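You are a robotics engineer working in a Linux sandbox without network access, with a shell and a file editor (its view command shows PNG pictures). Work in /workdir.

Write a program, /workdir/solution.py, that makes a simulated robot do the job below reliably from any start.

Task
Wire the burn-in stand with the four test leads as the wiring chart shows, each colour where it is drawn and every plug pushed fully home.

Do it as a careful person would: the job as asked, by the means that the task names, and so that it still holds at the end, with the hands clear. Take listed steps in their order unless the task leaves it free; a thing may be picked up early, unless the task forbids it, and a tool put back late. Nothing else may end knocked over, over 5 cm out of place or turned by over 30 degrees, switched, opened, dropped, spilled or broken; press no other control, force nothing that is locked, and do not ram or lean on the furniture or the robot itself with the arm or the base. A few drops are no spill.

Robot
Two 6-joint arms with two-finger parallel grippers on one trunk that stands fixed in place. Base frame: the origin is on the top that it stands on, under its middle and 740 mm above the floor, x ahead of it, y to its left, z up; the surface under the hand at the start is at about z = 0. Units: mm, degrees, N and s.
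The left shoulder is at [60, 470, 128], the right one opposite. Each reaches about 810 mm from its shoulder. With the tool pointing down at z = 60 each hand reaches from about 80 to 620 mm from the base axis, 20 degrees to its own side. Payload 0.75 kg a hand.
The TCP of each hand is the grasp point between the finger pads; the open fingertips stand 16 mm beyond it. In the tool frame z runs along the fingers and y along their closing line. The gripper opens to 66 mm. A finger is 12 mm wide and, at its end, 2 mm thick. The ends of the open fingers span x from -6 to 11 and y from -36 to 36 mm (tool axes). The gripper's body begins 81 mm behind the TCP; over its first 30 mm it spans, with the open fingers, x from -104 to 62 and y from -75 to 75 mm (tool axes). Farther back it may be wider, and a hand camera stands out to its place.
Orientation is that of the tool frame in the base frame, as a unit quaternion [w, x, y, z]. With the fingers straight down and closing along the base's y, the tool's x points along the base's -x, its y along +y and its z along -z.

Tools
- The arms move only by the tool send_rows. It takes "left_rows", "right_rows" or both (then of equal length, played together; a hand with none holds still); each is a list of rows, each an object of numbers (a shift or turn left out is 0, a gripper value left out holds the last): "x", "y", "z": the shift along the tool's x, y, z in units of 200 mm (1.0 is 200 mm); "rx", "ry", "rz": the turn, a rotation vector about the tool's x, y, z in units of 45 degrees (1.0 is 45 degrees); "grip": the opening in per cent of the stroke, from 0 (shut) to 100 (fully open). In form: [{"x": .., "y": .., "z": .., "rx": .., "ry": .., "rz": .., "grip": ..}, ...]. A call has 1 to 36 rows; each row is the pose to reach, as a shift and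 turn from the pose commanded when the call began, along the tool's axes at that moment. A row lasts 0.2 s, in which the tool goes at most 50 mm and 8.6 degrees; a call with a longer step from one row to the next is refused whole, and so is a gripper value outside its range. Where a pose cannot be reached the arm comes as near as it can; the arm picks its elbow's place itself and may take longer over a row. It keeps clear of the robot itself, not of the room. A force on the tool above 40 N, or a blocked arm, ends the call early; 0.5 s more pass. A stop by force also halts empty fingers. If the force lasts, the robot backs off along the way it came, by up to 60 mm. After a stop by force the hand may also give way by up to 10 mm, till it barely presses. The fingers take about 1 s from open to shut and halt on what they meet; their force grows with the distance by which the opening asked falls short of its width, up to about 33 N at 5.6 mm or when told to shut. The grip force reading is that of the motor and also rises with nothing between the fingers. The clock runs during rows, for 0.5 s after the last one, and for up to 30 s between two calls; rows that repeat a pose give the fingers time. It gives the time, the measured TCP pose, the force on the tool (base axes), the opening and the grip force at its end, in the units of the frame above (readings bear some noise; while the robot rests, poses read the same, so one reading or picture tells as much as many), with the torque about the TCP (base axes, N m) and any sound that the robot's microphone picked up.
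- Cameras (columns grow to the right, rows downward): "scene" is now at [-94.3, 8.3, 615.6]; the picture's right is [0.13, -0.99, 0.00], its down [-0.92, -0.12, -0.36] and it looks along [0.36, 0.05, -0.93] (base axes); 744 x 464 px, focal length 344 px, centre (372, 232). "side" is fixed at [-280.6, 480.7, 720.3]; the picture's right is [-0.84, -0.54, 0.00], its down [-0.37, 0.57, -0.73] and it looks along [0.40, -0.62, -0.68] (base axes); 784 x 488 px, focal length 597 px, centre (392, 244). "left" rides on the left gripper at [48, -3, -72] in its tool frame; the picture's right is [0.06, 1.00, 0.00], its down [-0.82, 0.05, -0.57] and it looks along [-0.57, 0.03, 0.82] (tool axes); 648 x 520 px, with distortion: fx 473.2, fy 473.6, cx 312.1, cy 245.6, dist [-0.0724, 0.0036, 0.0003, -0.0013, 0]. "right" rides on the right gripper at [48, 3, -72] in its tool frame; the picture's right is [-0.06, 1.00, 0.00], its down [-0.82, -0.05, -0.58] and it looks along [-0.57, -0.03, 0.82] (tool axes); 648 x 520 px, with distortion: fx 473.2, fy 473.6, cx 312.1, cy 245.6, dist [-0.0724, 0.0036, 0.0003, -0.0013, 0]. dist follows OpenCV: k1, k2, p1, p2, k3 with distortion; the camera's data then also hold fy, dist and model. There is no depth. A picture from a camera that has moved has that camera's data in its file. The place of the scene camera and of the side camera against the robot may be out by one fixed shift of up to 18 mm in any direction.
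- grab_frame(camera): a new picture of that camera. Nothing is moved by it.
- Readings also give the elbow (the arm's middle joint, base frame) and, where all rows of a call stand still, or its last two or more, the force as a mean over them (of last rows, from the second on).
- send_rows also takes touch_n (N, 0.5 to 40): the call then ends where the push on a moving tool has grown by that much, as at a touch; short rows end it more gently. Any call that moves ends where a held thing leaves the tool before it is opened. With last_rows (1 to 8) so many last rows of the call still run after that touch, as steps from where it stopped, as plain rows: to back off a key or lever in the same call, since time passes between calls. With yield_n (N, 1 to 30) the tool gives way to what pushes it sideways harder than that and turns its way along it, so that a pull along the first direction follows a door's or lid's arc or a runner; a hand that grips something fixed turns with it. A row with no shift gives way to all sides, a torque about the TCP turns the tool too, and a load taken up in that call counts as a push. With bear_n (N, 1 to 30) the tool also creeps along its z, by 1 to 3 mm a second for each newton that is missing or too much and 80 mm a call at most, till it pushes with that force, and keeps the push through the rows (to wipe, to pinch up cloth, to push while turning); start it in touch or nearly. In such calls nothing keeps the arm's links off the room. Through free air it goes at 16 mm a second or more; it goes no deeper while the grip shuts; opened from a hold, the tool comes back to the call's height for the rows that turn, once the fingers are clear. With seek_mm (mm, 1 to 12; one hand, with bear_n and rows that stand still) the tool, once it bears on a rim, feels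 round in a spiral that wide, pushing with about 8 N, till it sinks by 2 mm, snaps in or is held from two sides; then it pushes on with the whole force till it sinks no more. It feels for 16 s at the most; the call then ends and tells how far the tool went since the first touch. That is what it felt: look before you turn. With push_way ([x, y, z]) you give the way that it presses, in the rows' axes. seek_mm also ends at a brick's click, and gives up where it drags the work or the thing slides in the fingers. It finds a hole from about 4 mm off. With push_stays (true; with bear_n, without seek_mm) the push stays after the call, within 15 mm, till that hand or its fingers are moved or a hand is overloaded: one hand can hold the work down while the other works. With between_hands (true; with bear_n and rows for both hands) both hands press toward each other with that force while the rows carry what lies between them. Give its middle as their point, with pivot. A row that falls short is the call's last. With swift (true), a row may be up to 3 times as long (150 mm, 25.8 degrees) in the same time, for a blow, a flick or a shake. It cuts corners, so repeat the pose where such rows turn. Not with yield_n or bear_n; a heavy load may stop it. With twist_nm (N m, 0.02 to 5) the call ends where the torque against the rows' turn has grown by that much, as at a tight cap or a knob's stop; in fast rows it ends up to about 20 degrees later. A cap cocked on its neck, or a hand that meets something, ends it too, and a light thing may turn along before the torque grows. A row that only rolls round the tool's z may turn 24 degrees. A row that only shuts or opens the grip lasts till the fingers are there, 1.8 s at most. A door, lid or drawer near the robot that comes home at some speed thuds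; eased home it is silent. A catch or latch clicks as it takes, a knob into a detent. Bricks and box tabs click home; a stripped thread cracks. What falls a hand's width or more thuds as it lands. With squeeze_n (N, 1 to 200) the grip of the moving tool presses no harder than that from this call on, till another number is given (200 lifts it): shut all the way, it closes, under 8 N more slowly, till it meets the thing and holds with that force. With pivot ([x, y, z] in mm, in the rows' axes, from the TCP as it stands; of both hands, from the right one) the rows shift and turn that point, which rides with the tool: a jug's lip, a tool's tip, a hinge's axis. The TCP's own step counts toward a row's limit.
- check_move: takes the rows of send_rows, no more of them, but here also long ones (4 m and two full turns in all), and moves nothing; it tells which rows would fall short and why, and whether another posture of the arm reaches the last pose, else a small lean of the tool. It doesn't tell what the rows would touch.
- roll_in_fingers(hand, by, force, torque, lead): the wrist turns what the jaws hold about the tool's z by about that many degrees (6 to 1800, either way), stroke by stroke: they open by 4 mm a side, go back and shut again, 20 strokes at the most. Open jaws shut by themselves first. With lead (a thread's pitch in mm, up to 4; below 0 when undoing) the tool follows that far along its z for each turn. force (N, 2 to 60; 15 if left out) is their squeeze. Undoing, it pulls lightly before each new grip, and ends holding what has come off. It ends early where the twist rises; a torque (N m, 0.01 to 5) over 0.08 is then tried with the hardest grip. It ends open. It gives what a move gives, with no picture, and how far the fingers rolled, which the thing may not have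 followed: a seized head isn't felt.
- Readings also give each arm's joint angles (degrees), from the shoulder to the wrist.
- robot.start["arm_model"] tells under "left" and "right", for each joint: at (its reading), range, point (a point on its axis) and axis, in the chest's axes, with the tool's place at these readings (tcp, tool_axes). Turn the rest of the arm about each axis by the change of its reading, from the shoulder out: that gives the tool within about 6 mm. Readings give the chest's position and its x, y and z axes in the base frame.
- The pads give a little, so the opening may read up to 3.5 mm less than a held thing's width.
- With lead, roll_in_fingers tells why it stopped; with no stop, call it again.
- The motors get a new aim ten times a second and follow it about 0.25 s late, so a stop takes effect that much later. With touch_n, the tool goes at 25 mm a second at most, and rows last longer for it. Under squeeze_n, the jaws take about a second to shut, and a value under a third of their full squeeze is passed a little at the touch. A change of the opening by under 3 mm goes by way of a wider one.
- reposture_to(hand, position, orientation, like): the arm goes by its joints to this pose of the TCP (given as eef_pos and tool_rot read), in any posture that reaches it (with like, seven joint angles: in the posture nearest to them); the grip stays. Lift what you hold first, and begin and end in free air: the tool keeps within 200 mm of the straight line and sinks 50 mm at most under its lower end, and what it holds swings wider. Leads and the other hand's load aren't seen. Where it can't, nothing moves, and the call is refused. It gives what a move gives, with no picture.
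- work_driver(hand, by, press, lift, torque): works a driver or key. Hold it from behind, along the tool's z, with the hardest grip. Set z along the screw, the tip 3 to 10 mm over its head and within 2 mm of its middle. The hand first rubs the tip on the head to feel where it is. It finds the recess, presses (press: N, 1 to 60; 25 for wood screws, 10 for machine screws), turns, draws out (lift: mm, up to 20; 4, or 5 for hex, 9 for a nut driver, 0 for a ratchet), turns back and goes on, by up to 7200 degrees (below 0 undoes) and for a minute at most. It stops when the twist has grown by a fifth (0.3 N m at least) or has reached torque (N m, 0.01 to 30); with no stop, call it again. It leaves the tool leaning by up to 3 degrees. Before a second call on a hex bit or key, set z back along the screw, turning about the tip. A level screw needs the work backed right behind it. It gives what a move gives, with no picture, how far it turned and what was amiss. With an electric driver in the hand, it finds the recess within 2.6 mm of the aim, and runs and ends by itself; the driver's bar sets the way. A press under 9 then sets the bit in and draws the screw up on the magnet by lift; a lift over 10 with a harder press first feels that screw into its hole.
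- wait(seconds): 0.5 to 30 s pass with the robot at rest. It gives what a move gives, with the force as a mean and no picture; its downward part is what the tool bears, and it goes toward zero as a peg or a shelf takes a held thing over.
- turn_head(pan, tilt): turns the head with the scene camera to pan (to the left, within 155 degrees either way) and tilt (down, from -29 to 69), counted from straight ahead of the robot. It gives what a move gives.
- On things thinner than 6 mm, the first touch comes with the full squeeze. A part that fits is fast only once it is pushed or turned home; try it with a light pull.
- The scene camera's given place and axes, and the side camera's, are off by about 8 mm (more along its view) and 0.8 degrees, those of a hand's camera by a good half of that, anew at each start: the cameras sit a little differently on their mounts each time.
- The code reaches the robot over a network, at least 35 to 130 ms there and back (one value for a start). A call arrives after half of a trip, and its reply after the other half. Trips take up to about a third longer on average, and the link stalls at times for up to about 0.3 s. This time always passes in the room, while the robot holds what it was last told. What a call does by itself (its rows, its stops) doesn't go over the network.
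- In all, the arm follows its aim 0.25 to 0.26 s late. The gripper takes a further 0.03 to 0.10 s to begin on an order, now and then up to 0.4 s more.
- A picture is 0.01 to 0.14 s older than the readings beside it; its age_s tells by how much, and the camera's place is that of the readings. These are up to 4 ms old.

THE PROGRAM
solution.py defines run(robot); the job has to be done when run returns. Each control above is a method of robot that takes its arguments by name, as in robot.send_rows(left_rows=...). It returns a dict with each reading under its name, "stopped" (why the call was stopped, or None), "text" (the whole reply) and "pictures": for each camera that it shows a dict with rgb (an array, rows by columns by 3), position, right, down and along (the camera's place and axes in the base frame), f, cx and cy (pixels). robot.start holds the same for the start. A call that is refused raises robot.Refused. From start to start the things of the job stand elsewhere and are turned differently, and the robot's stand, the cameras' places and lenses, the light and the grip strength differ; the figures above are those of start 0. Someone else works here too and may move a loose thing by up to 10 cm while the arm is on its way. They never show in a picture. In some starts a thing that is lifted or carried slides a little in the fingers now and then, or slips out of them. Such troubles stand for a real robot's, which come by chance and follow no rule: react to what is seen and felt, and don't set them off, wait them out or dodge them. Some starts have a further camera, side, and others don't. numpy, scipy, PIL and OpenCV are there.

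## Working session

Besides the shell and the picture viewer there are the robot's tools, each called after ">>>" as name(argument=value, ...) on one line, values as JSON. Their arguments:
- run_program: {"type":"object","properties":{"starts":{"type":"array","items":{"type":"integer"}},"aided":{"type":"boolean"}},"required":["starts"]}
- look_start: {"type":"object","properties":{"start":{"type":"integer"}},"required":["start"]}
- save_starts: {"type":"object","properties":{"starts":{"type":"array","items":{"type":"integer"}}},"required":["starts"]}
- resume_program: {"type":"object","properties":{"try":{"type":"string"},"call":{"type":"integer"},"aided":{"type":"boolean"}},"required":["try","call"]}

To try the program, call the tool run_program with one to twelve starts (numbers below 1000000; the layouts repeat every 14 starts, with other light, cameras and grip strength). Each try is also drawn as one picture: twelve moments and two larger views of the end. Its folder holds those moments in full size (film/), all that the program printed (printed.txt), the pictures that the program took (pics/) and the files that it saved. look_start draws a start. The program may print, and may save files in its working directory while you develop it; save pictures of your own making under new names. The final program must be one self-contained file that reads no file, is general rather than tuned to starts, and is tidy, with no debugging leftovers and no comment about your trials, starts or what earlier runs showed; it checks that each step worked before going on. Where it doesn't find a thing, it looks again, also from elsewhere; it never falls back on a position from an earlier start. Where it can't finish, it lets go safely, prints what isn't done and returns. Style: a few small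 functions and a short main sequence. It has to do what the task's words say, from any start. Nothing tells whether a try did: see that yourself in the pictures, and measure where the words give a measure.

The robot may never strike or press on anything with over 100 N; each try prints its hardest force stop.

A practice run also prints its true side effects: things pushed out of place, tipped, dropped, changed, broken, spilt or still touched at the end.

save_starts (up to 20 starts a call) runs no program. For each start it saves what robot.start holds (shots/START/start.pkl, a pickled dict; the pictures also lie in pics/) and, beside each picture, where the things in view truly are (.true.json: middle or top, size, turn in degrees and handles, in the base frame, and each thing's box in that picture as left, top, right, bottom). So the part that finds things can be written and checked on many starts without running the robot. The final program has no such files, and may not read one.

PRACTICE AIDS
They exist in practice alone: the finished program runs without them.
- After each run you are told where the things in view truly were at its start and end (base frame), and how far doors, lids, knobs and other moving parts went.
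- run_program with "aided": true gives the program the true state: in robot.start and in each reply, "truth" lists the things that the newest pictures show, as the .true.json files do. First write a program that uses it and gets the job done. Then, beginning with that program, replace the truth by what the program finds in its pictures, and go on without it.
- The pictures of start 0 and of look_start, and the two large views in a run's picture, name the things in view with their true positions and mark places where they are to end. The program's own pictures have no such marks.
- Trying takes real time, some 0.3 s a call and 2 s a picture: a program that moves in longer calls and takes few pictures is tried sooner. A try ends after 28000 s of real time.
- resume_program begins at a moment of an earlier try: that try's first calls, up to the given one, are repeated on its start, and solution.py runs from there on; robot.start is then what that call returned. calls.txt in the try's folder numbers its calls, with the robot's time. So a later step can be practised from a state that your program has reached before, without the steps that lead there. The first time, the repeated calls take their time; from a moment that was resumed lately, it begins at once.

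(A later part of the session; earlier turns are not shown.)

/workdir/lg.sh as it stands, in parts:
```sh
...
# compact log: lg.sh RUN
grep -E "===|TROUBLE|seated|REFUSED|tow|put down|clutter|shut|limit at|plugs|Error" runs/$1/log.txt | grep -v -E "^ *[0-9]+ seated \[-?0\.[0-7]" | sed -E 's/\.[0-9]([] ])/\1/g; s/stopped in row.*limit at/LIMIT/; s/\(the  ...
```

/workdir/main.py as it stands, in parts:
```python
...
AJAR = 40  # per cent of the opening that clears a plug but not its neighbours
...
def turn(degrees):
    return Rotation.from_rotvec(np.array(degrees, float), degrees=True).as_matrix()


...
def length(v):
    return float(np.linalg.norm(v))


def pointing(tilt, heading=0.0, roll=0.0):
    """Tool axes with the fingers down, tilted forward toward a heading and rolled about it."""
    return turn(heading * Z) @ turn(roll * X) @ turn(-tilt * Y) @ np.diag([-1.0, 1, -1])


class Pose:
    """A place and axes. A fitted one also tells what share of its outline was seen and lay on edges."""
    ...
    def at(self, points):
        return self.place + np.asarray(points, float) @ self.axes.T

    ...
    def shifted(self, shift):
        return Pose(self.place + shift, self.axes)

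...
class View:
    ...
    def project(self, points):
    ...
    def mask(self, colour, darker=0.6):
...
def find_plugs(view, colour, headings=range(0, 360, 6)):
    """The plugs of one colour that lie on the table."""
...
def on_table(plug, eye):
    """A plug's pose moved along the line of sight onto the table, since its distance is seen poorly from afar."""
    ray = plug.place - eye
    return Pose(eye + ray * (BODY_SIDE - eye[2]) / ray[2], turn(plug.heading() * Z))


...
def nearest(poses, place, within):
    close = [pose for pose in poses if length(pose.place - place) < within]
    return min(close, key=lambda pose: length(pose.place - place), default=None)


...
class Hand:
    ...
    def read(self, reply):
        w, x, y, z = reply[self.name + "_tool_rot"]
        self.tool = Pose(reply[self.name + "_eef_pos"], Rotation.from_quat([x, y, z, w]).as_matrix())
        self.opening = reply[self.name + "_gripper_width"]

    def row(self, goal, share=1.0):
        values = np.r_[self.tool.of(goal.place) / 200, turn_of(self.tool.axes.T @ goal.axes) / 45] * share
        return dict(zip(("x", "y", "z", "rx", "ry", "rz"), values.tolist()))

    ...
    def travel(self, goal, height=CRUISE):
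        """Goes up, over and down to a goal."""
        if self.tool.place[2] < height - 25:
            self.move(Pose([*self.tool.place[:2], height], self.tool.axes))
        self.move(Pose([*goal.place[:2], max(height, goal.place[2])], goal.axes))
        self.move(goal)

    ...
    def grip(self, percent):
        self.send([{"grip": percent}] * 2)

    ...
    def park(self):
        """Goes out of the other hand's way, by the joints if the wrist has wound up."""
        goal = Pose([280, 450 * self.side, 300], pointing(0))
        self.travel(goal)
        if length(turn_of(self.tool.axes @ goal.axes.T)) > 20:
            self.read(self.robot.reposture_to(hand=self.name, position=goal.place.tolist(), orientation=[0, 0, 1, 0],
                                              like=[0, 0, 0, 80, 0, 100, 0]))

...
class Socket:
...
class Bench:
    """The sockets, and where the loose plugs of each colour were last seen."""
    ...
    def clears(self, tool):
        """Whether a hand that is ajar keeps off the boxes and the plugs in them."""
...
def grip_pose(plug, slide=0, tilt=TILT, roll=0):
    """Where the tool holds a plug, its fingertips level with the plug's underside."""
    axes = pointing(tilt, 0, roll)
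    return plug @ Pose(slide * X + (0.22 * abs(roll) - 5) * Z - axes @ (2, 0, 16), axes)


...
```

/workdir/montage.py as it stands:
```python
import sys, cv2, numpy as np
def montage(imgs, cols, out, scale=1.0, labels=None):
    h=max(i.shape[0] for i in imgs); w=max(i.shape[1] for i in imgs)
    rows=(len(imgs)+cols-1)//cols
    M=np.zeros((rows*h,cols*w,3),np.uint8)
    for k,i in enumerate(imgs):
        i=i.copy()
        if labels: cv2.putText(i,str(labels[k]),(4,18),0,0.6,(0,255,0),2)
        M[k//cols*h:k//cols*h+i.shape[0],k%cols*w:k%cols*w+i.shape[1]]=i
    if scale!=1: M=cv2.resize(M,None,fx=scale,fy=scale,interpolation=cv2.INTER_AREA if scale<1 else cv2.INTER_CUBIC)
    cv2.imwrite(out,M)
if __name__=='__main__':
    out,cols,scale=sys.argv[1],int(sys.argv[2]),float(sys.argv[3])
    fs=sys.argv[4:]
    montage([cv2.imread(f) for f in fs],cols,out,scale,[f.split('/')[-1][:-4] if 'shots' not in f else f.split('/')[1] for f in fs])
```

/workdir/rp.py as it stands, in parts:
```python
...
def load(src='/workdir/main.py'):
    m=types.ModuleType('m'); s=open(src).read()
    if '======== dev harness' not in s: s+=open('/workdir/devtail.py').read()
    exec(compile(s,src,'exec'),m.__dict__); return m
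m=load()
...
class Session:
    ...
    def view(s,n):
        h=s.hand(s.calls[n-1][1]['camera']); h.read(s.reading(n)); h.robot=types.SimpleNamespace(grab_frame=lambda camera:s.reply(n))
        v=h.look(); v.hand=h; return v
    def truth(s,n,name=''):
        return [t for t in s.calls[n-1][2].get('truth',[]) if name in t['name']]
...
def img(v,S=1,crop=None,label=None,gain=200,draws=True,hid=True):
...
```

View /workdir/v/a.png

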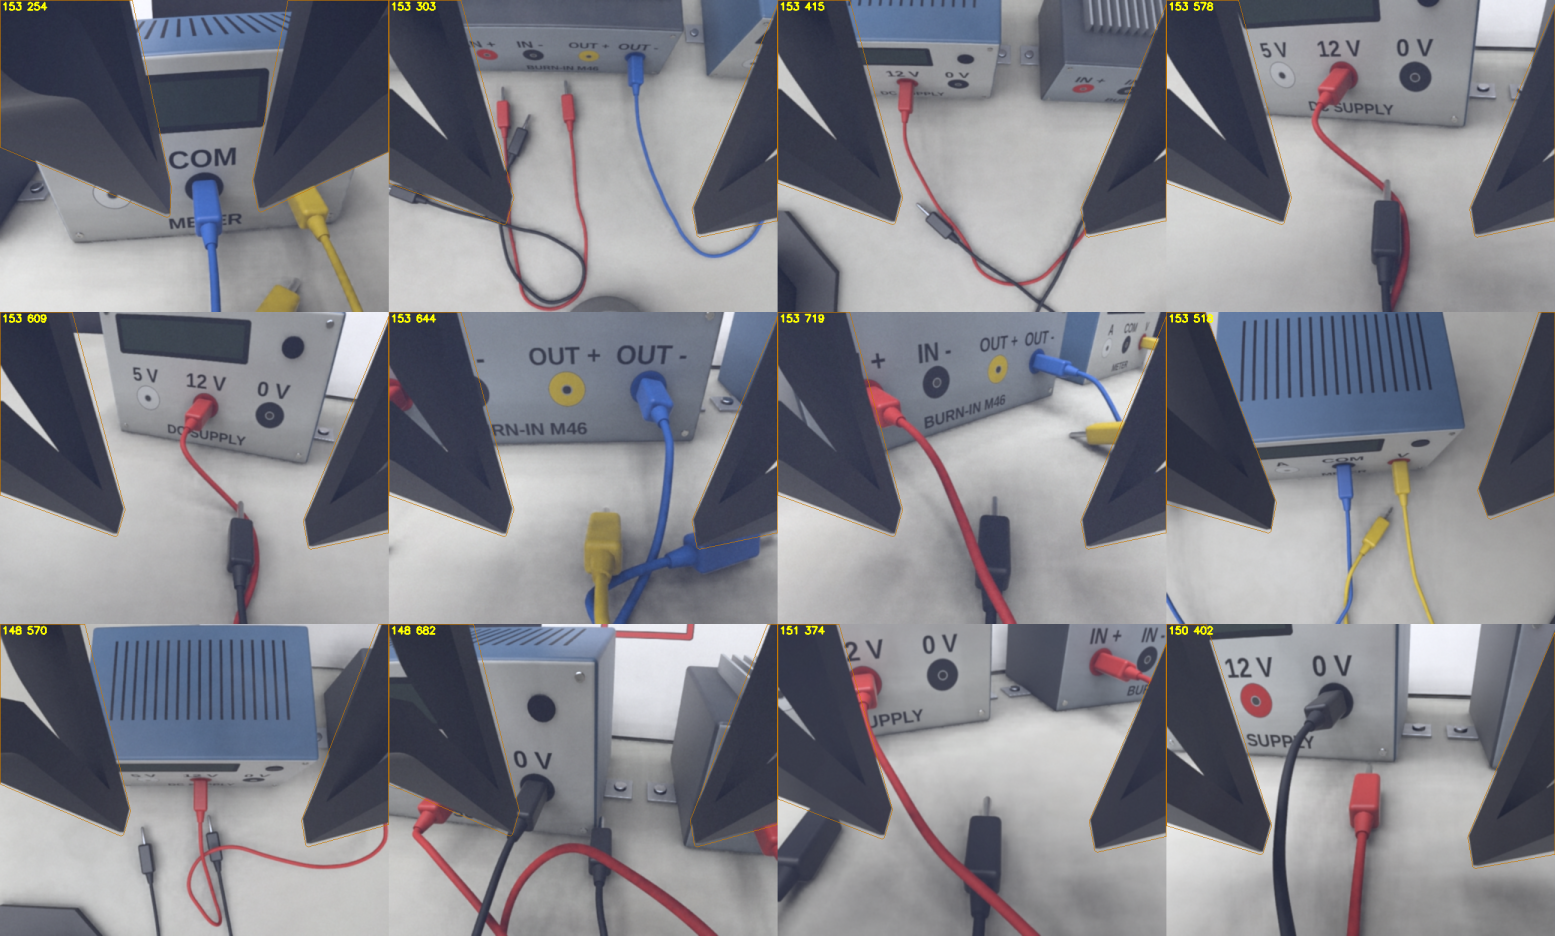

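```bash
cd /workdir && python3 - <<'E'
from rp import *
ims=[]
def last(s,n): return max(k for k in s.files if k<=n)
for run,n,c,pl in (('020_start149',470,'blue',(206,-123)),('020_start149',309,'yellow',(185,-211)),('019_start6',388,'yellow',(151,-285)),('020_start143',498,'black',(233,94)),('020_start150',395,'red',(245,125))):
    s=Session(run); n=last(s,n); v=s.view(n)
    p=m.nearest([m.on_table(q,v.camera.place) for q in m.find_plugs(v,c)],np.r_[pl,6],60)
    u=np.array([648,520])-v.project(p.place); crop=[int(u[0]-60),int(u[1]-50),int(u[0]+60),int(min(u[1]+100,520))]
    ims.append(img(v,2.5,crop,f'{run[-3:]} {n}'))
    k=np.stack([v.mask('black'),v.mask('yellow')|v.mask('red'),v.mask('blue')],-1).astype(np.float32); v.rgb=k
    v.draws=[(v.project(p.at([(x, side * y, -3) for x in range(-8, 9, 2) for y in (10, 12, 14, 16) for side in (1, -1)])),p)]
    ims.append(img(v,2.5,crop))
montage(ims,6,'v/a.png',0.8)
import re,glob
for run in sorted(glob.glob('runs/02*')+glob.glob('runs/019*')):
    s=Session(run[5:]); jobs=[(int(l.split()[0]),l.split()[4]) for l in open(run+'/log.txt') if '=== job' in l]
    known={}
    for n in sorted(s.files):
        for c in m.COLOURS:
            t=[np.array(q['centre']) for q in s.truth(n,c+' plug')]
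            if len(t)==2:
                if c in known:
                    j=[j for j in jobs if known[c][0]-60<j[0]<n]
                    d=[m.length(a-b) for a,b in zip(t,known[c][1])]
                    if max(d)>20 and c not in [q[1] for q in j]: print(run[5:],c,known[c][0],n,[ (b,a) for a,b,e in zip(t,known[c][1],d) if e>20],j[-2:])
                known[c]=(n,t)
E
```

```text
019_start5 yellow 170 173 [(array([ 103., -287.,   15.]), array([ 152., -332.,    7.]))] [(148, 'blue')]
019_start5 red 481 484 [(array([175.,  25.,   7.]), array([230.,  29.,   7.]))] [(458, 'black')]
019_start7 red 247 269 [(array([204.,   9.,   7.]), array([216.,  43.,   7.]))] [(233, 'blue')]
020_start141 yellow 452 461 [(array([211.,  17.,   7.]), array([194.,   2.,  12.]))] [(437, 'blue')]
020_start148 blue 306 308 [(array([253., -25.,  30.]), array([275., -31.,  33.]))] []
020_start148 blue 308 326 [(array([275., -31.,  33.]), array([214., -13.,   7.]))] []
020_start153 yellow 227 236 [(array([ 148., -114.,    7.]), array([ 135., -126.,   28.]))] [(211, 'blue')]
020_start153 yellow 236 239 [(array([ 135., -126.,   28.]), array([ 183., -212.,   13.]))] [(211, 'blue')]
020_start153 black 376 379 [(array([150., 216.,   7.]), array([159., 242.,   7.]))] [(352, 'red')]
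020_start153 blue 526 550 [(array([ 279., -200.,   38.]), array([202., -47.,   9.]))] [(510, 'yellow')]
```

View /workdir/v/a.png

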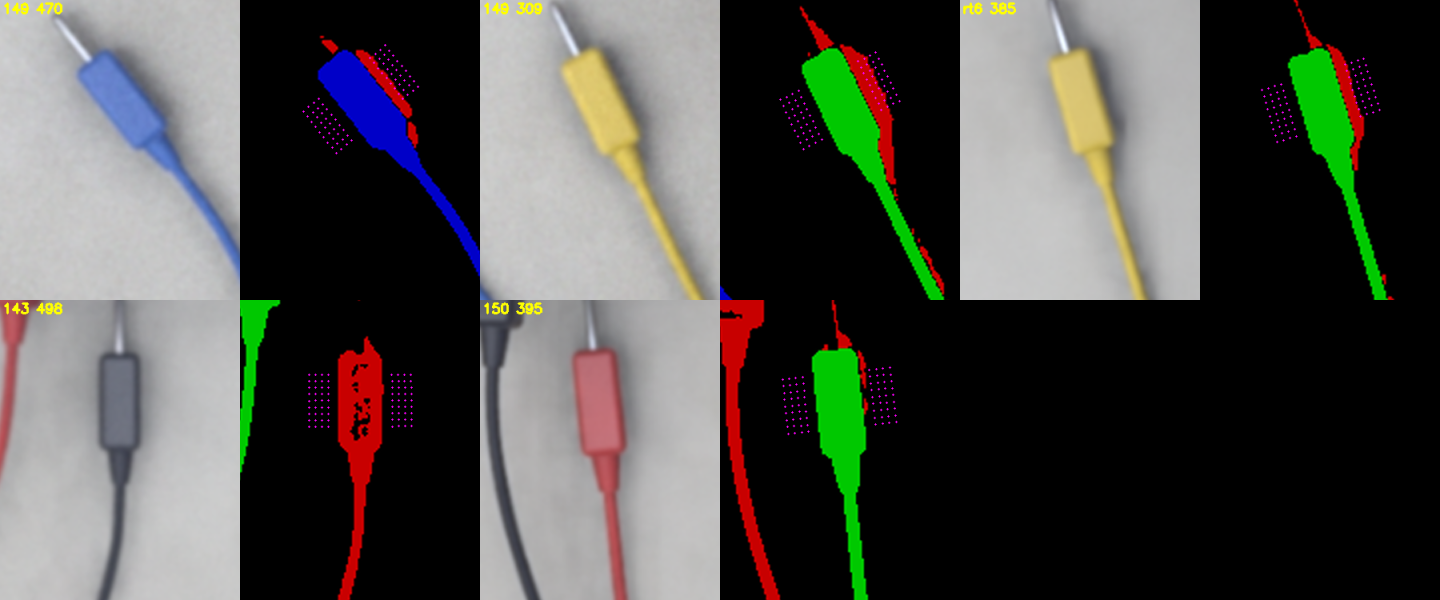

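```bash
cd /workdir && cat > e3.py <<'E'

def run(robot):
    import itertools, pickle, types
    hand = Hand(robot, "left"); hand.park(); hand.grip(AJAR)
    hand.travel(Pose([200, 250, 135], pointing(18)))
    bench = Bench([Socket("red", "red", Pose([295, 0, 38]))])
    res = {}
    for pl in [(216,366,14),(206,376,14),(178,356,14),(168,366,14),(94,351,22),(81,326,13),(72,336,13),(120,337,7),(110,347,7),(107,324,14),(183,327,1)]:
        for yaw, tilt, roll in itertools.product((0, 25, -25, 180, -155), (26, 14, 0, -15), (0, -15, 15)):
            if roll == 15 and yaw in (0, 25, -25): continue
            if roll == -15 and yaw in (180, -155): continue
            tool = grip_pose(Pose([*pl[:2], 6.4], turn((pl[2] + yaw) * Z)), 0, tilt, roll)
            if not bench.clears(tool): res[pl, yaw, tilt, roll] = "box"; continue
            rows = [hand.row(tool.shifted(70 * Z)), hand.row(tool)]
            if abs(yaw) > 90: rows = [hand.row(Pose([200, 250, 135], pointing(0, -80)))] + rows
            t = robot.check_move(left_rows=rows)["text"]
            res[pl, yaw, tilt, roll] = t if "fall short" in t else "ok"
    pickle.dump(res, open("res.pkl", "wb"))
E
python3 - <<'E'
s=''.join(l for l in open('/workdir/main.py') if not l.rstrip().endswith('#D'))
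open('/workdir/solution.py','w').write(s+open('/workdir/e3.py').read())
E
```

```text
(no output)
```

>>> run_program(starts=[153], aided=true)

```text
start 153: the program ran to its end; ended at 29 s after 367 calls; force stops 0; side effects: none; picture: runs/021_start153/film.png
truly, at the start (base frame, mm): black test lead middle [103.0, 302.0, 3.0]; black plug middle [216.0, 366.0, 7.0], turned -76.0 degrees; black plug middle [233.0, 299.0, 7.0], turned -76.0 degrees; red test lead middle [120.0, 63.0, 3.0]; red plug middle [240.0, 113.0, 7.0], turned -83.0 degrees; red plug middle [249.0, 43.0, 7.0], turned -83.0 degrees; blue test lead middle [41.0, -70.0, 4.0]; blue plug middle [153.0, 0.0, 7.0], turned -73.0 degrees; blue plug middle [169.0, -66.0, 7.0], turned -76.0 degrees; yellow test lead middle [10.0, -157.0, 4.0]; yellow plug middle [135.0, -128.0, 7.0], turned -93.0 degrees; yellow plug middle [134.0, -197.0, 7.0], turned -93.0 degrees; wiring chart middle [530.0, 45.0, 133.0], turned -91.0 degrees
truly, at the end (base frame, mm): black test lead middle [103.0, 302.0, 3.0]; black plug middle [216.0, 366.0, 7.0], turned -76.0 degrees; black plug middle [233.0, 299.0, 7.0], turned -76.0 degrees; red test lead middle [120.0, 63.0, 3.0]; red plug middle [240.0, 113.0, 7.0], turned -83.0 degrees; red plug middle [249.0, 43.0, 7.0], turned -83.0 degrees; blue test lead middle [41.0, -70.0, 4.0]; blue plug middle [153.0, 0.0, 7.0], turned -73.0 degrees; blue plug middle [169.0, -66.0, 7.0], turned -76.0 degrees; yellow test lead middle [10.0, -157.0, 4.0]; yellow plug middle [135.0, -128.0, 7.0], turned -93.0 degrees; yellow plug middle [134.0, -197.0, 7.0], turned -93.0 degrees; wiring chart middle [530.0, 45.0, 133.0], turned -91.0 degrees
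```

```bash
cd /workdir && python3 - <<'E'
import pickle,re,collections
r=pickle.load(open('runs/021_start153/res.pkl','rb'))
print([t for t in r.values() if len(t)>5][0][:700])
why=collections.Counter()
for pl in dict.fromkeys(k[0] for k in r):
    print(pl,' ok:',' '.join(f'{k[1]}/{k[2]}/{k[3]}' for k,t in r.items() if k[0]==pl and t=='ok'))
    w=[(k[1:],re.findall(r'short by ([\d.]+) mm',t)[-1:],'body' if 'body' in t else 'other') for k,t in r.items() if k[0]==pl and k[1] in(0,25) and k[2] in (14,26) and len(t)>5]
    print('      ',' '.join(f'{a}/{b}/{c}:{d[0] if d else "?"}{e[0]}' for (a,b,c),d,e in w))
E
```

```text
left hand would fall short: row 2 (row 2: the arm would meet the robot's body; short by 9.0 mm and 0.0 degrees; no clear posture reaches the last pose from here; it does with the tool turned by [-4.0, 15.0, 0.0] degrees about the base axes)
(216, 366, 14)  ok: 0/14/0 -25/14/0 180/0/15 180/-15/0 -155/-15/0
       0/26/0:9.0b 0/26/-15:36.0b 0/14/-15:20.0b 25/26/0:9.0b 25/26/-15:26.0b 25/14/-15:19.0b
(206, 376, 14)  ok: 0/14/0 180/0/0 180/-15/0 -155/-15/0
       0/26/0:39.0b 0/26/-15:50.0b 0/14/-15:39.0b 25/26/0:9.0b 25/26/-15:32.0b 25/14/-15:36.0b
(178, 356, 14)  ok: 25/14/0 180/26/0 180/26/15 180/14/0 180/0/0 -155/14/0 -155/0/0 -155/-15/0
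       0/26/0:39.0b 0/26/-15:54.0b 0/14/0:27.0b 0/14/-15:45.0b 25/26/0:9.0b 25/26/-15:33.0b 25/14/-15:35.0b
(168, 366, 14)  ok: 180/26/0
       0/26/0:55.0b 0/26/-15:5.0b 0/14/0:47.0b 0/14/-15:60.0b 25/26/0:33.0b 25/26/-15:55.0b 25/14/0:32.0b 25/14/-15:57.0b
(94, 351, 22)  ok: 
       0/26/0:70.0b 0/26/-15:5.0b 0/14/0:67.0b 0/14/-15:72.0b 25/26/0:55.0b 25/26/-15:70.0b 25/14/0:60.0b 25/14/-15:70.0b
(81, 326, 13)  ok: 0/0/0 25/26/0 25/14/0 -25/-15/0 180/14/0 180/0/0 -155/-15/0
       0/26/0:15.0b 0/26/-15:58.0b 0/14/0:6.0b 0/14/-15:51.0b 25/26/-15:45.0b 25/14/-15:51.0b
(72, 336, 13)  ok: 
       0/26/0:56.0b 0/26/-15:70.0b 0/14/0:55.0b 0/14/-15:68.0b 25/26/0:44.0b 25/26/-15:64.0b 25/14/0:53.0b 25/14/-15:67.0b
(120, 337, 7)  ok: -25/-15/0 180/26/0 180/14/0 180/0/0
       0/26/0:42.0b 0/26/-15:70.0b 0/14/0:29.0b 0/14/-15:51.0b 25/26/0:15.0b 25/26/-15:42.0b 25/14/0:23.0b 25/14/-15:50.0b
(110, 347, 7)  ok: 
       0/26/0:57.0b 0/26/-15:6.0b 0/14/0:48.0b 0/14/-15:68.0b 25/26/0:40.0b 25/26/-15:63.0b 25/14/0:50.0b 25/14/-15:63.0b
(107, 324, 14)  ok: 0/0/0 0/-15/0 25/26/0 25/14/0 25/0/0 -25/0/0 -25/-15/0 180/14/0 180/0/0 -155/0/0 -155/-15/0
       0/26/0:15.0b 0/26/-15:41.0b 0/14/0:6.0b 0/14/-15:39.0b 25/26/-15:27.0b 25/14/-15:29.0b
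(183, 327, 1)  ok: 0/14/0 0/0/-15 25/26/0 25/14/0 -25/14/0 180/26/0 180/14/0 180/14/15 180/0/0 180/-15/0 -155/14/0 -155/0/0 -155/-15/0
       0/26/0:7.0b 0/26/-15:27.0b 0/14/-15:18.0b 25/26/-15:29.0b 25/14/-15:19.0b
```

```bash
cd /workdir && sed -i 's/itertools.product((0, 25, -25, 180, -155), (26, 14, 0, -15), (0, -15, 15))/itertools.product((0, 25), (26, 18, 12, 0), (0, 15, 25))/; /if roll == /d' e3.py && python3 - <<'E'
s=''.join(l for l in open('/workdir/main.py') if not l.rstrip().endswith('#D'))
open('/workdir/solution.py','w').write(s+open('/workdir/e3.py').read())
E
```

```text
(no output)
```

>>> run_program(starts=[153], aided=true)

```text
start 153: the program ran to its end; ended at 19 s after 204 calls; force stops 0; side effects: none; picture: runs/022_start153/film.png
truly, at the start (base frame, mm): black test lead middle [103.0, 302.0, 3.0]; black plug middle [216.0, 366.0, 7.0], turned -76.0 degrees; black plug middle [233.0, 299.0, 7.0], turned -76.0 degrees; red test lead middle [120.0, 63.0, 3.0]; red plug middle [240.0, 113.0, 7.0], turned -83.0 degrees; red plug middle [249.0, 43.0, 7.0], turned -83.0 degrees; blue test lead middle [41.0, -70.0, 4.0]; blue plug middle [153.0, 0.0, 7.0], turned -73.0 degrees; blue plug middle [169.0, -66.0, 7.0], turned -76.0 degrees; yellow test lead middle [10.0, -157.0, 4.0]; yellow plug middle [135.0, -128.0, 7.0], turned -93.0 degrees; yellow plug middle [134.0, -197.0, 7.0], turned -93.0 degrees; wiring chart middle [530.0, 45.0, 133.0], turned -91.0 degrees
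truly, at the end (base frame, mm): black test lead middle [103.0, 302.0, 3.0]; black plug middle [216.0, 366.0, 7.0], turned -76.0 degrees; black plug middle [233.0, 299.0, 7.0], turned -76.0 degrees; red test lead middle [120.0, 63.0, 3.0]; red plug middle [240.0, 113.0, 7.0], turned -83.0 degrees; red plug middle [249.0, 43.0, 7.0], turned -83.0 degrees; blue test lead middle [41.0, -70.0, 4.0]; blue plug middle [153.0, 0.0, 7.0], turned -73.0 degrees; blue plug middle [169.0, -66.0, 7.0], turned -76.0 degrees; yellow test lead middle [10.0, -157.0, 4.0]; yellow plug middle [135.0, -128.0, 7.0], turned -93.0 degrees; yellow plug middle [134.0, -197.0, 7.0], turned -93.0 degrees; wiring chart middle [530.0, 45.0, 133.0], turned -91.0 degrees
```

```bash
cd /workdir && python3 - <<'E'
import pickle,re,collections
r=pickle.load(open('runs/022_start153/res.pkl','rb'))
ks=[k[1:] for k in r if k[0]==(216,366,14)]
print(' '*15,' '.join(f'{a}/{b}/{c}'.rjust(8) for a,b,c in ks if a==0))
for yaw in (0,25):
  for pl in dict.fromkeys(k[0] for k in r):
    print(str(pl).ljust(15),' '.join((r[(pl,)+k] if len(r[(pl,)+k])<5 else re.findall(r'short by ([\d]+)',r[(pl,)+k])[0]).rjust(8) for k in ks if k[0]==yaw))
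  print()
E
```

```text
                  0/26/0  0/26/15  0/26/25   0/18/0  0/18/15  0/18/25   0/12/0  0/12/15  0/12/25    0/0/0   0/0/15   0/0/25
(216, 366, 14)         9      box      box        3      box      box       ok      box      box      box      box      box
(206, 376, 14)        39       ok       ok       24      box      box       ok      box      box      box      box      box
(178, 356, 14)        39       ok       ok       32       ok       ok       24       ok       ok      box      box      box
(168, 366, 14)        55       32       ok       50       21       ok       45       ok       ok       38      box      box
(94, 351, 22)         70       43       ok       67       40       ok       65       35       ok       64       44       ok
(81, 326, 13)         15       ok       ok        9       ok       ok        5       ok       ok       ok       ok       ok
(72, 336, 13)         56       ok       ok       55       ok       ok       55       ok       ok       53       ok       ok
(120, 337, 7)         42       ok       ok       35       ok       ok       21       ok       ok       12       ok       ok
(110, 347, 7)         57       35       ok       51       24       ok       47       ok       ok       44       ok       ok
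(107, 324, 14)        15       ok       ok        8       ok       ok        5       ok       ok       ok       ok       ok
(183, 327, 1)          7       ok       ok       ok       ok       ok       ok       ok       ok      box      box      box

(216, 366, 14)         9      box      box       ok      box      box      box      box      box      box      box      box
(206, 376, 14)         9      box      box       ok      box      box      box      box      box      box      box      box
(178, 356, 14)         9       ok      box       ok      box      box       ok      box      box      box      box      box
(168, 366, 14)        33       ok       ok       33       ok      box       32      box      box      box      box      box
(94, 351, 22)         55       ok       ok       60       ok       ok       61       ok       ok       65       37       ok
(81, 326, 13)         ok       ok       ok       ok       ok       ok       ok       ok       ok       33       ok       ok
(72, 336, 13)         44       ok       ok       51       ok       ok       54       ok       ok       61       ok       ok
(120, 337, 7)         15       ok       ok       10       ok       ok       28       ok       ok       36       ok       ok
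(110, 347, 7)         40       ok       ok       47       ok       ok       50       ok       ok       58       26       ok
(107, 324, 14)        ok       ok       ok       ok       ok       ok       ok       ok       ok       ok       ok       ok
(183, 327, 1)         ok       ok       ok       ok      box      box       ok      box      box      box      box      box
```

```bash
cd /workdir && f() { awk -v a=$2 -v b=$3 '$1>=a && $1<=b' runs/$1/log.txt | sed -E 's/stopped in row [0-9]+ \([a-z]+ hand\): //; s/; the commanded.*//; s/\(the readings.*//' | cut -c1-150; echo; }; f 020_start148 262 292; f 020_start151 490 535 | grep -v "^ ... held"; f 020_start151 499 500;  f 020_start143 606 618; f 020_start150 412 424
```

```text
 262 grip (0 26 0)
 265 down [-0.2 -2.5 4.8]
 266 down [-0.5 -1.3 2.2]
 268 shut [-1.5 -1.2 7.3] 12.00
 271 held [2.0 0.2 18.9] [0.3 25.6 0.2] 0.97 0.65
 274 held [2.2 0.2 18.5] [0.3 26.3 0.5] 0.97 0.97
 274 track tip [-33.3 -4.4 15.0] turn [-1.6 0.1 0.1] [288.8 -26.6 42.0] 1.00 0.38
 276 held [2.4 0.2 18.3] [0.3 26.2 0.5] 0.97 0.97
 276 track tip [-15.5 1.0 -0.7] turn [-0.2 -0.0 0.4] [288.2 -27.1 42.6] 1.00 0.80
 278 held [2.4 0.2 18.1] [0.3 26.6 0.5] 0.97 0.97
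 278 track tip [-7.1 1.8 -3.4] turn [0.7 -0.0 -0.4] [288.4 -27.2 42.8] 1.00 0.62
 280 held [2.5 0.2 17.9] [0.3 27.0 0.6] 0.97 0.97
 280 track tip [-3.3 2.7 -2.1] turn [0.5 0.1 0.2] [288.7 -27.5 42.7] 1.00 0.55
 282 held [2.6 0.2 17.7] [0.4 26.9 0.5] 0.97 0.97
 282 track tip [-3.2 -0.5 0.0] turn [-0.0 -0.1 -0.1] [288.3 -27.6 42.6] 1.00 0.47
 283   . {bear_n: 10, seek_mm: 5} [257.5 -28.7 66.7] F [1.9 -1.7 0.4] 12.00 () it sank and bears again, or is held from two sides
 284 held [3.2 0.1 11.8] [0.3 16.8 -0.3] 0.62 0.16
 284 track tip [3.9 -1.9 15.8] turn [-0.2 -6.6 -4.1] [288.3 -27.6 42.6] 1.00 0.47
 286 held [3.0 0.1 13.3] [0.2 20.9 -0.3] 0.57 0.57
 286 track tip [-33.5 -1.0 3.8] turn [-0.3 -0.1 -0.1] [288.5 -26.0 42.3] 1.00 1.00
 288 held [2.9 0.1 13.3] [0.3 20.0 -0.3] 0.54 0.52
 288 track tip [-18.6 1.8 -0.3] turn [0.3 -0.1 0.1] [288.8 -26.6 42.6] 1.00 1.00
 290 held [3.1 0.1 13.0] [0.2 20.4 -0.4] 0.55 0.53
 290 track tip [-5.0 0.3 -0.4] turn [0.1 -0.1 0.0] [288.7 -27.5 42.6] 1.00 0.64
 291   . {bear_n: 10, seek_mm: 5} [276.5 -31.0 58.6] F [0.2 -0.5 -0.9] 12.20 () it sank and bears again, or is held from two sides
 292 held [0.1 0.3 14.6] [0.3 27.8 -0.5] 0.37 0.19
 292 track tip [20.7 -3.8 2.7] turn [-0.0 1.6 -1.3] [288.7 -27.5 42.6] 1.00 0.64

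 490 plug 25 [98.2 -202.6 13.2] [9.9 -12.4 -66.7] 1.00 1.00
 491 grip (5 18 0)
 497 down [3.0 0.7 11.1]
 498 down [2.8 1.5 9.5]
 500 shut [0.9 5.4 8.6] 11.80
 506 track tip [-34.4 -3.4 -0.0] turn [0.7 0.0 -0.0] [296.5 -348.6 40.0] 1.00 1.00
 508 track tip [-20.9 -2.2 -3.7] turn [-0.3 0.5 -0.2] [295.9 -349.1 39.7] 1.00 0.92
 510 track tip [-5.2 -0.1 1.0] turn [-0.3 0.0 0.1] [295.8 -349.9 39.6] 1.00 0.45
 511   . {bear_n: 10, seek_mm: 5} [284.3 -350.7 59.9] F [-2.5 -1.4 4.2] 11.80 (heard: snap) the force on the tool passed its limit at 52 N 
 512 track tip [16.4 -0.8 1.2] turn [-0.7 -0.8 -0.7] [295.8 -349.9 39.6] 1.00 0.45
 513   . {bear_n: 14} [284.1 -350.7 59.9] F [-2.6 -0.3 3.6] 11.80 () the force on the tool passed its limit at 44 N 
 514   . {bear_n: 16} [283.8 -350.8 59.9] F [-4.4 -1.9 5.0] 11.80 () the force on the tool passed its limit at 48 N 
 515   . {bear_n: 8} [283.0 -351.1 59.9] F [-1.9 3.7 -3.3] 11.80 () 
 516   . {bear_n: 2} [283.0 -351.2 60.0] F [-3.4 1.8 -3.4] 11.80 () 
 521 seated [-2.2 0.2 -0.1] 1.00 [0.5 0.5 0.6] 1.00 0.70
 527   . {bear_n: 14} [280.1 -350.3 47.1] F [-1.1 -0.4 3.9] 11.80 () the force on the tool passed its limit at 40 N 
 528   . {bear_n: 16} [279.8 -350.3 47.2] F [-3.0 -1.4 3.4] 11.80 () the force on the tool passed its limit at 41 N 
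 529   . {bear_n: 8} [279.8 -350.2 47.4] F [5.7 5.2 -9.5] 11.80 () 
 530   . {bear_n: 2} [279.7 -350.1 47.3] F [-2.9 1.1 -2.1] 11.80 () 
 535 seated [-0.9 0.4 -0.0] 0.98 [0.6 0.7 0.5] 1.00 0.67

 500 shut [0.9 5.4 8.6] 11.80

 607 held [1.0 0.2 13.7] [-0.3 17.9 -0.2] 1.00 1.00
 607 track tip [-7.1 1.4 -3.0] turn [0.4 0.2 -0.0] [291.3 78.2 38.5] 1.00 0.59
 609 held [1.0 0.2 13.7] [-0.3 17.9 -0.2] 1.00 1.00
 609 track tip [-3.4 1.8 -1.9] turn [0.4 0.1 -0.1] [291.3 78.0 38.5] 1.00 0.56
 611 held [1.0 0.1 13.7] [-0.4 18.0 -0.3] 1.00 1.00
 611 track tip [-3.6 -0.2 -0.8] turn [-0.0 -0.1 -0.1] [291.4 77.6 38.7] 1.00 0.64
 612   . {bear_n: 10, seek_mm: 5} [274.1 77.5 52.5] F [-0.9 0.1 0.3] 11.90 (heard: snap) it sank and bears again, or is held from two sides
 613 held [-0.3 0.1 11.9] [-0.0 7.3 0.2] 0.69 0.20
 613 track tip [18.8 -0.1 7.7] turn [-2.2 -9.2 -0.0] [291.4 77.6 38.7] 1.00 0.64
 614   . {} [270.4 78.2 54.4] F [-1.4 -0.2 -1.8] 11.90 () the force on the tool passed its limit at 47 N 
 615   . {} [223.4 74.4 49.5] F [0.3 -2.0 -0.4] 11.90 (heard: pop) 
 616 held [-1.3 0.1 15.7] [-0.2 12.9 -1.5] 1.00 0.38
 616 track tip [-32.5 -4.3 -6.8] turn [-0.4 4.7 -1.6] [292.4 79.3 38.1] 1.00 1.00
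 618 held [-1.3 0.1 15.8] [-0.2 12.7 -1.6] 0.97 0.92
 618 track tip [-15.8 2.6 -3.2] turn [0.5 0.5 -0.0] [291.5 78.3 38.5] 1.00 0.67

 412 TROUBLE the plug cannot be put in as it is held
 413 put down [148.7 210.0 22.8]
 416 down [0.5 -0.3 -5.7]
 420   . {} [168.1 219.8 117.0] F [4.3 -3.9 -4.5] 44.20 () the force on the tool passed its limit at 43 N 
 422   . {} [155.5 220.4 129.8] F [0.1 0.4 0.0] 32.60 () the force on the tool passed its limit at 41 N 
```

```bash
cd /workdir && python3 - <<'E'
from rp import *
s=Session('020_start150')
for n in range(405,428):
    name,kw,r=s.calls[n-1]
    if name=='send_rows': print(n,{k:v for k,v in kw.items() if 'rows' not in k},len(kw['left_rows']),np.array(list(kw['left_rows'][-1].values()))*(200 if 'x' in kw['left_rows'][-1] else 1), np.array(r['left_eef_pos']), np.array(r['left_contact_force']),r['left_gripper_width'],r['left_grip_force'], (r['stopped'] or '')[:70])
ims=[img(s.view(n),1,None,n) for n in sorted(s.files) if 400<n<432]
montage(ims,3,'v/a.png',0.6)
import glob,re
rows=[]
for run in sorted(glob.glob('runs/020*')+glob.glob('runs/019*')):
    L=open(run+'/log.txt').read().split('\n')
    for i,l in enumerate(L):
        if ' shut ' in l and i+1<len(L) and ' held ' in L[i+1]:
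            f=lambda t:[float(x) for x in re.findall(r'-?\d+\.\d+',t)]
            downs=[f(q)[2] for q in L[i-2:i] if ' down ' in q]
            rows.append((downs[-1],len(downs),f(l)[2],f(L[i+1])[2],f(L[i+1])[0]))
a=np.array(rows); print(len(a)); print('down',np.percentile(a[:,0],[0,10,50,90,100]),'shut',np.percentile(a[:,2],[0,10,50,90,100]),'held z',np.percentile(a[:,3],[0,10,50,90,100]),'rise',np.percentile(a[:,2]-a[:,0],[0,10,50,90,100]),'held-shut',np.percentile(a[:,3]-a[:,2],[0,10,50,90,100]), 'held - rise',np.percentile(a[:,3]-a[:,2]+a[:,0],[0,10,50,90,100]))
E
```

```text
405 {} 2 [-1.   3.7  4.4 10.7 11.  -4.3] [192.5 128.1  21. ] [-0.5 -2.5 -1.4] 25.8 0.0 
406 {} 2 [-3.7 -2.4 -5.1  4.2  0.  -3. ] [193.2 126.7  27.3] [ 0.7 -3.7 -1.1] 25.8 0.2 
407 {'touch_n': 4} 6 [ 5.  -0.8 22.9 -0.6 -0.5 -0.8] [195.2 123.9  16.2] [1.2 0.4 1.4] 25.6 0.1 stopped in row 6 (left hand): the force on the tool changed by as much
408 {'touch_n': 6} 4 [ 3.3  2.4 11.7 -4.1  0.7  0.3] [195.2 124.   16.2] [ 0.4 -0.3  0.9] 25.6 0.1 stopped in row 3 (left hand): the force on the tool changed by as much
409 {} 2 [-0.9 -0.1 -2.9  0.   0.   0. ] [194.  126.1  17.3] [-1.3  1.2 -1.6] 25.8 0.1 
410 {} 2 [0] [194.2 125.9  17.6] [-0.7  1.9 -0.5] 2.2 27.1 
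411 {} 2 [ 24.6  -0.1 -22.7   0.    0.    0. ] [168.9 124.2  29. ] [ 2.3  1.3 -2.8] 2.2 27.4 
412 {} 3 [-14.5   0.4 -47.9   0.    0.    0. ] [168.7 125.2  75.9] [ 1.5  0.8 -4.6] 2.2 27.4 
414 {} 4 [-0.6 87.2 -8.3 18.8 -5.5 50.2] [157.5 202.2  88.3] [ 9.1 -8.1 -7.1] 2.4 27.1 
415 {} 3 [22.7  8.9 40.2 -3.8  2.9  5.2] [148.7 208.3  51. ] [ 8.8 -5.2  0.1] 2.4 26.8 
416 {'touch_n': 4} 9 [11.1  2.7 34.4 -7.7 -0.2  0.2] [149.2 209.7  17.1] [ 9.2 -5.4  2.8] 2.4 27.4 
417 {} 2 [-0.9  0.  -2.8  0.   0.   0. ] [149.4 210.4  17.4] [ 9.5 -6.8  0.4] 2.4 26.9 
418 {} 2 [40] [146.7 211.6  16.3] [ 8.  -5.1  1.6] 26.8 1.2 
419 {} 2 [ -9.5   0.1 -28.5   0.    0.    0. ] [146.1 215.9  40. ] [ 7.8 -3.1 -2.9] 26.8 1.4 
420 {} 4 [-29.6   1.9 -90.2   0.    0.    0. ] [168.1 219.8 117. ] [ 4.3 -3.9 -4.5] 44.2 1.5 stopped in row 4 (left hand): the force on the tool passed its limit a
421 {} 2 [ 14.8  -2.  -24.5  11.2   5.6   8.6] [159.4 221.5 122.1] [ 18.8 -13.1 -20.5] 31.8 6.6 
422 {} 2 [  8.4  -4.5 -16.9  11.1   4.6   5. ] [155.5 220.4 129.8] [0.1 0.4 0. ] 32.6 0.1 stopped in row 2 (left hand): the force on the tool passed its limit a
423 {} 2 [100] [157.  220.2 130. ] [0.3 0.7 1.5] 66.0 0.2 
424 {} 8 [ -14.9 -197.3  -85.9    7.5  196.     9.7] [146.6  20.3 207.3] [-2.2  4.8 -1.2] 66.0 0.0 
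425 {} 2 [-1.9 -0.2 -3.9  3.9  0.2 -1.2] [151.4  20.2 209. ] [-1.2  3.9 -1.6] 66.0 0.0 
427 {} 5 [  0.8 139.9   0.    0.7  -1.7   1.3] [151.6 155.2 209.3] [ 1.7 -3.8  0.2] 66.0 0.1 
89
down [-5.2  0.7  1.6  2.8  9.5] shut [-5.1  0.9  2.   3.7  8.6] held z [ 9.5 10.6 12.2 15.4 18.9] rise [-0.9 -0.1  0.3  1.1  5.6] held-shut [ 7.7  8.6 10.3 12.1 18.3] held - rise [ 9.1 10.1 11.8 14.6 18.5]
```

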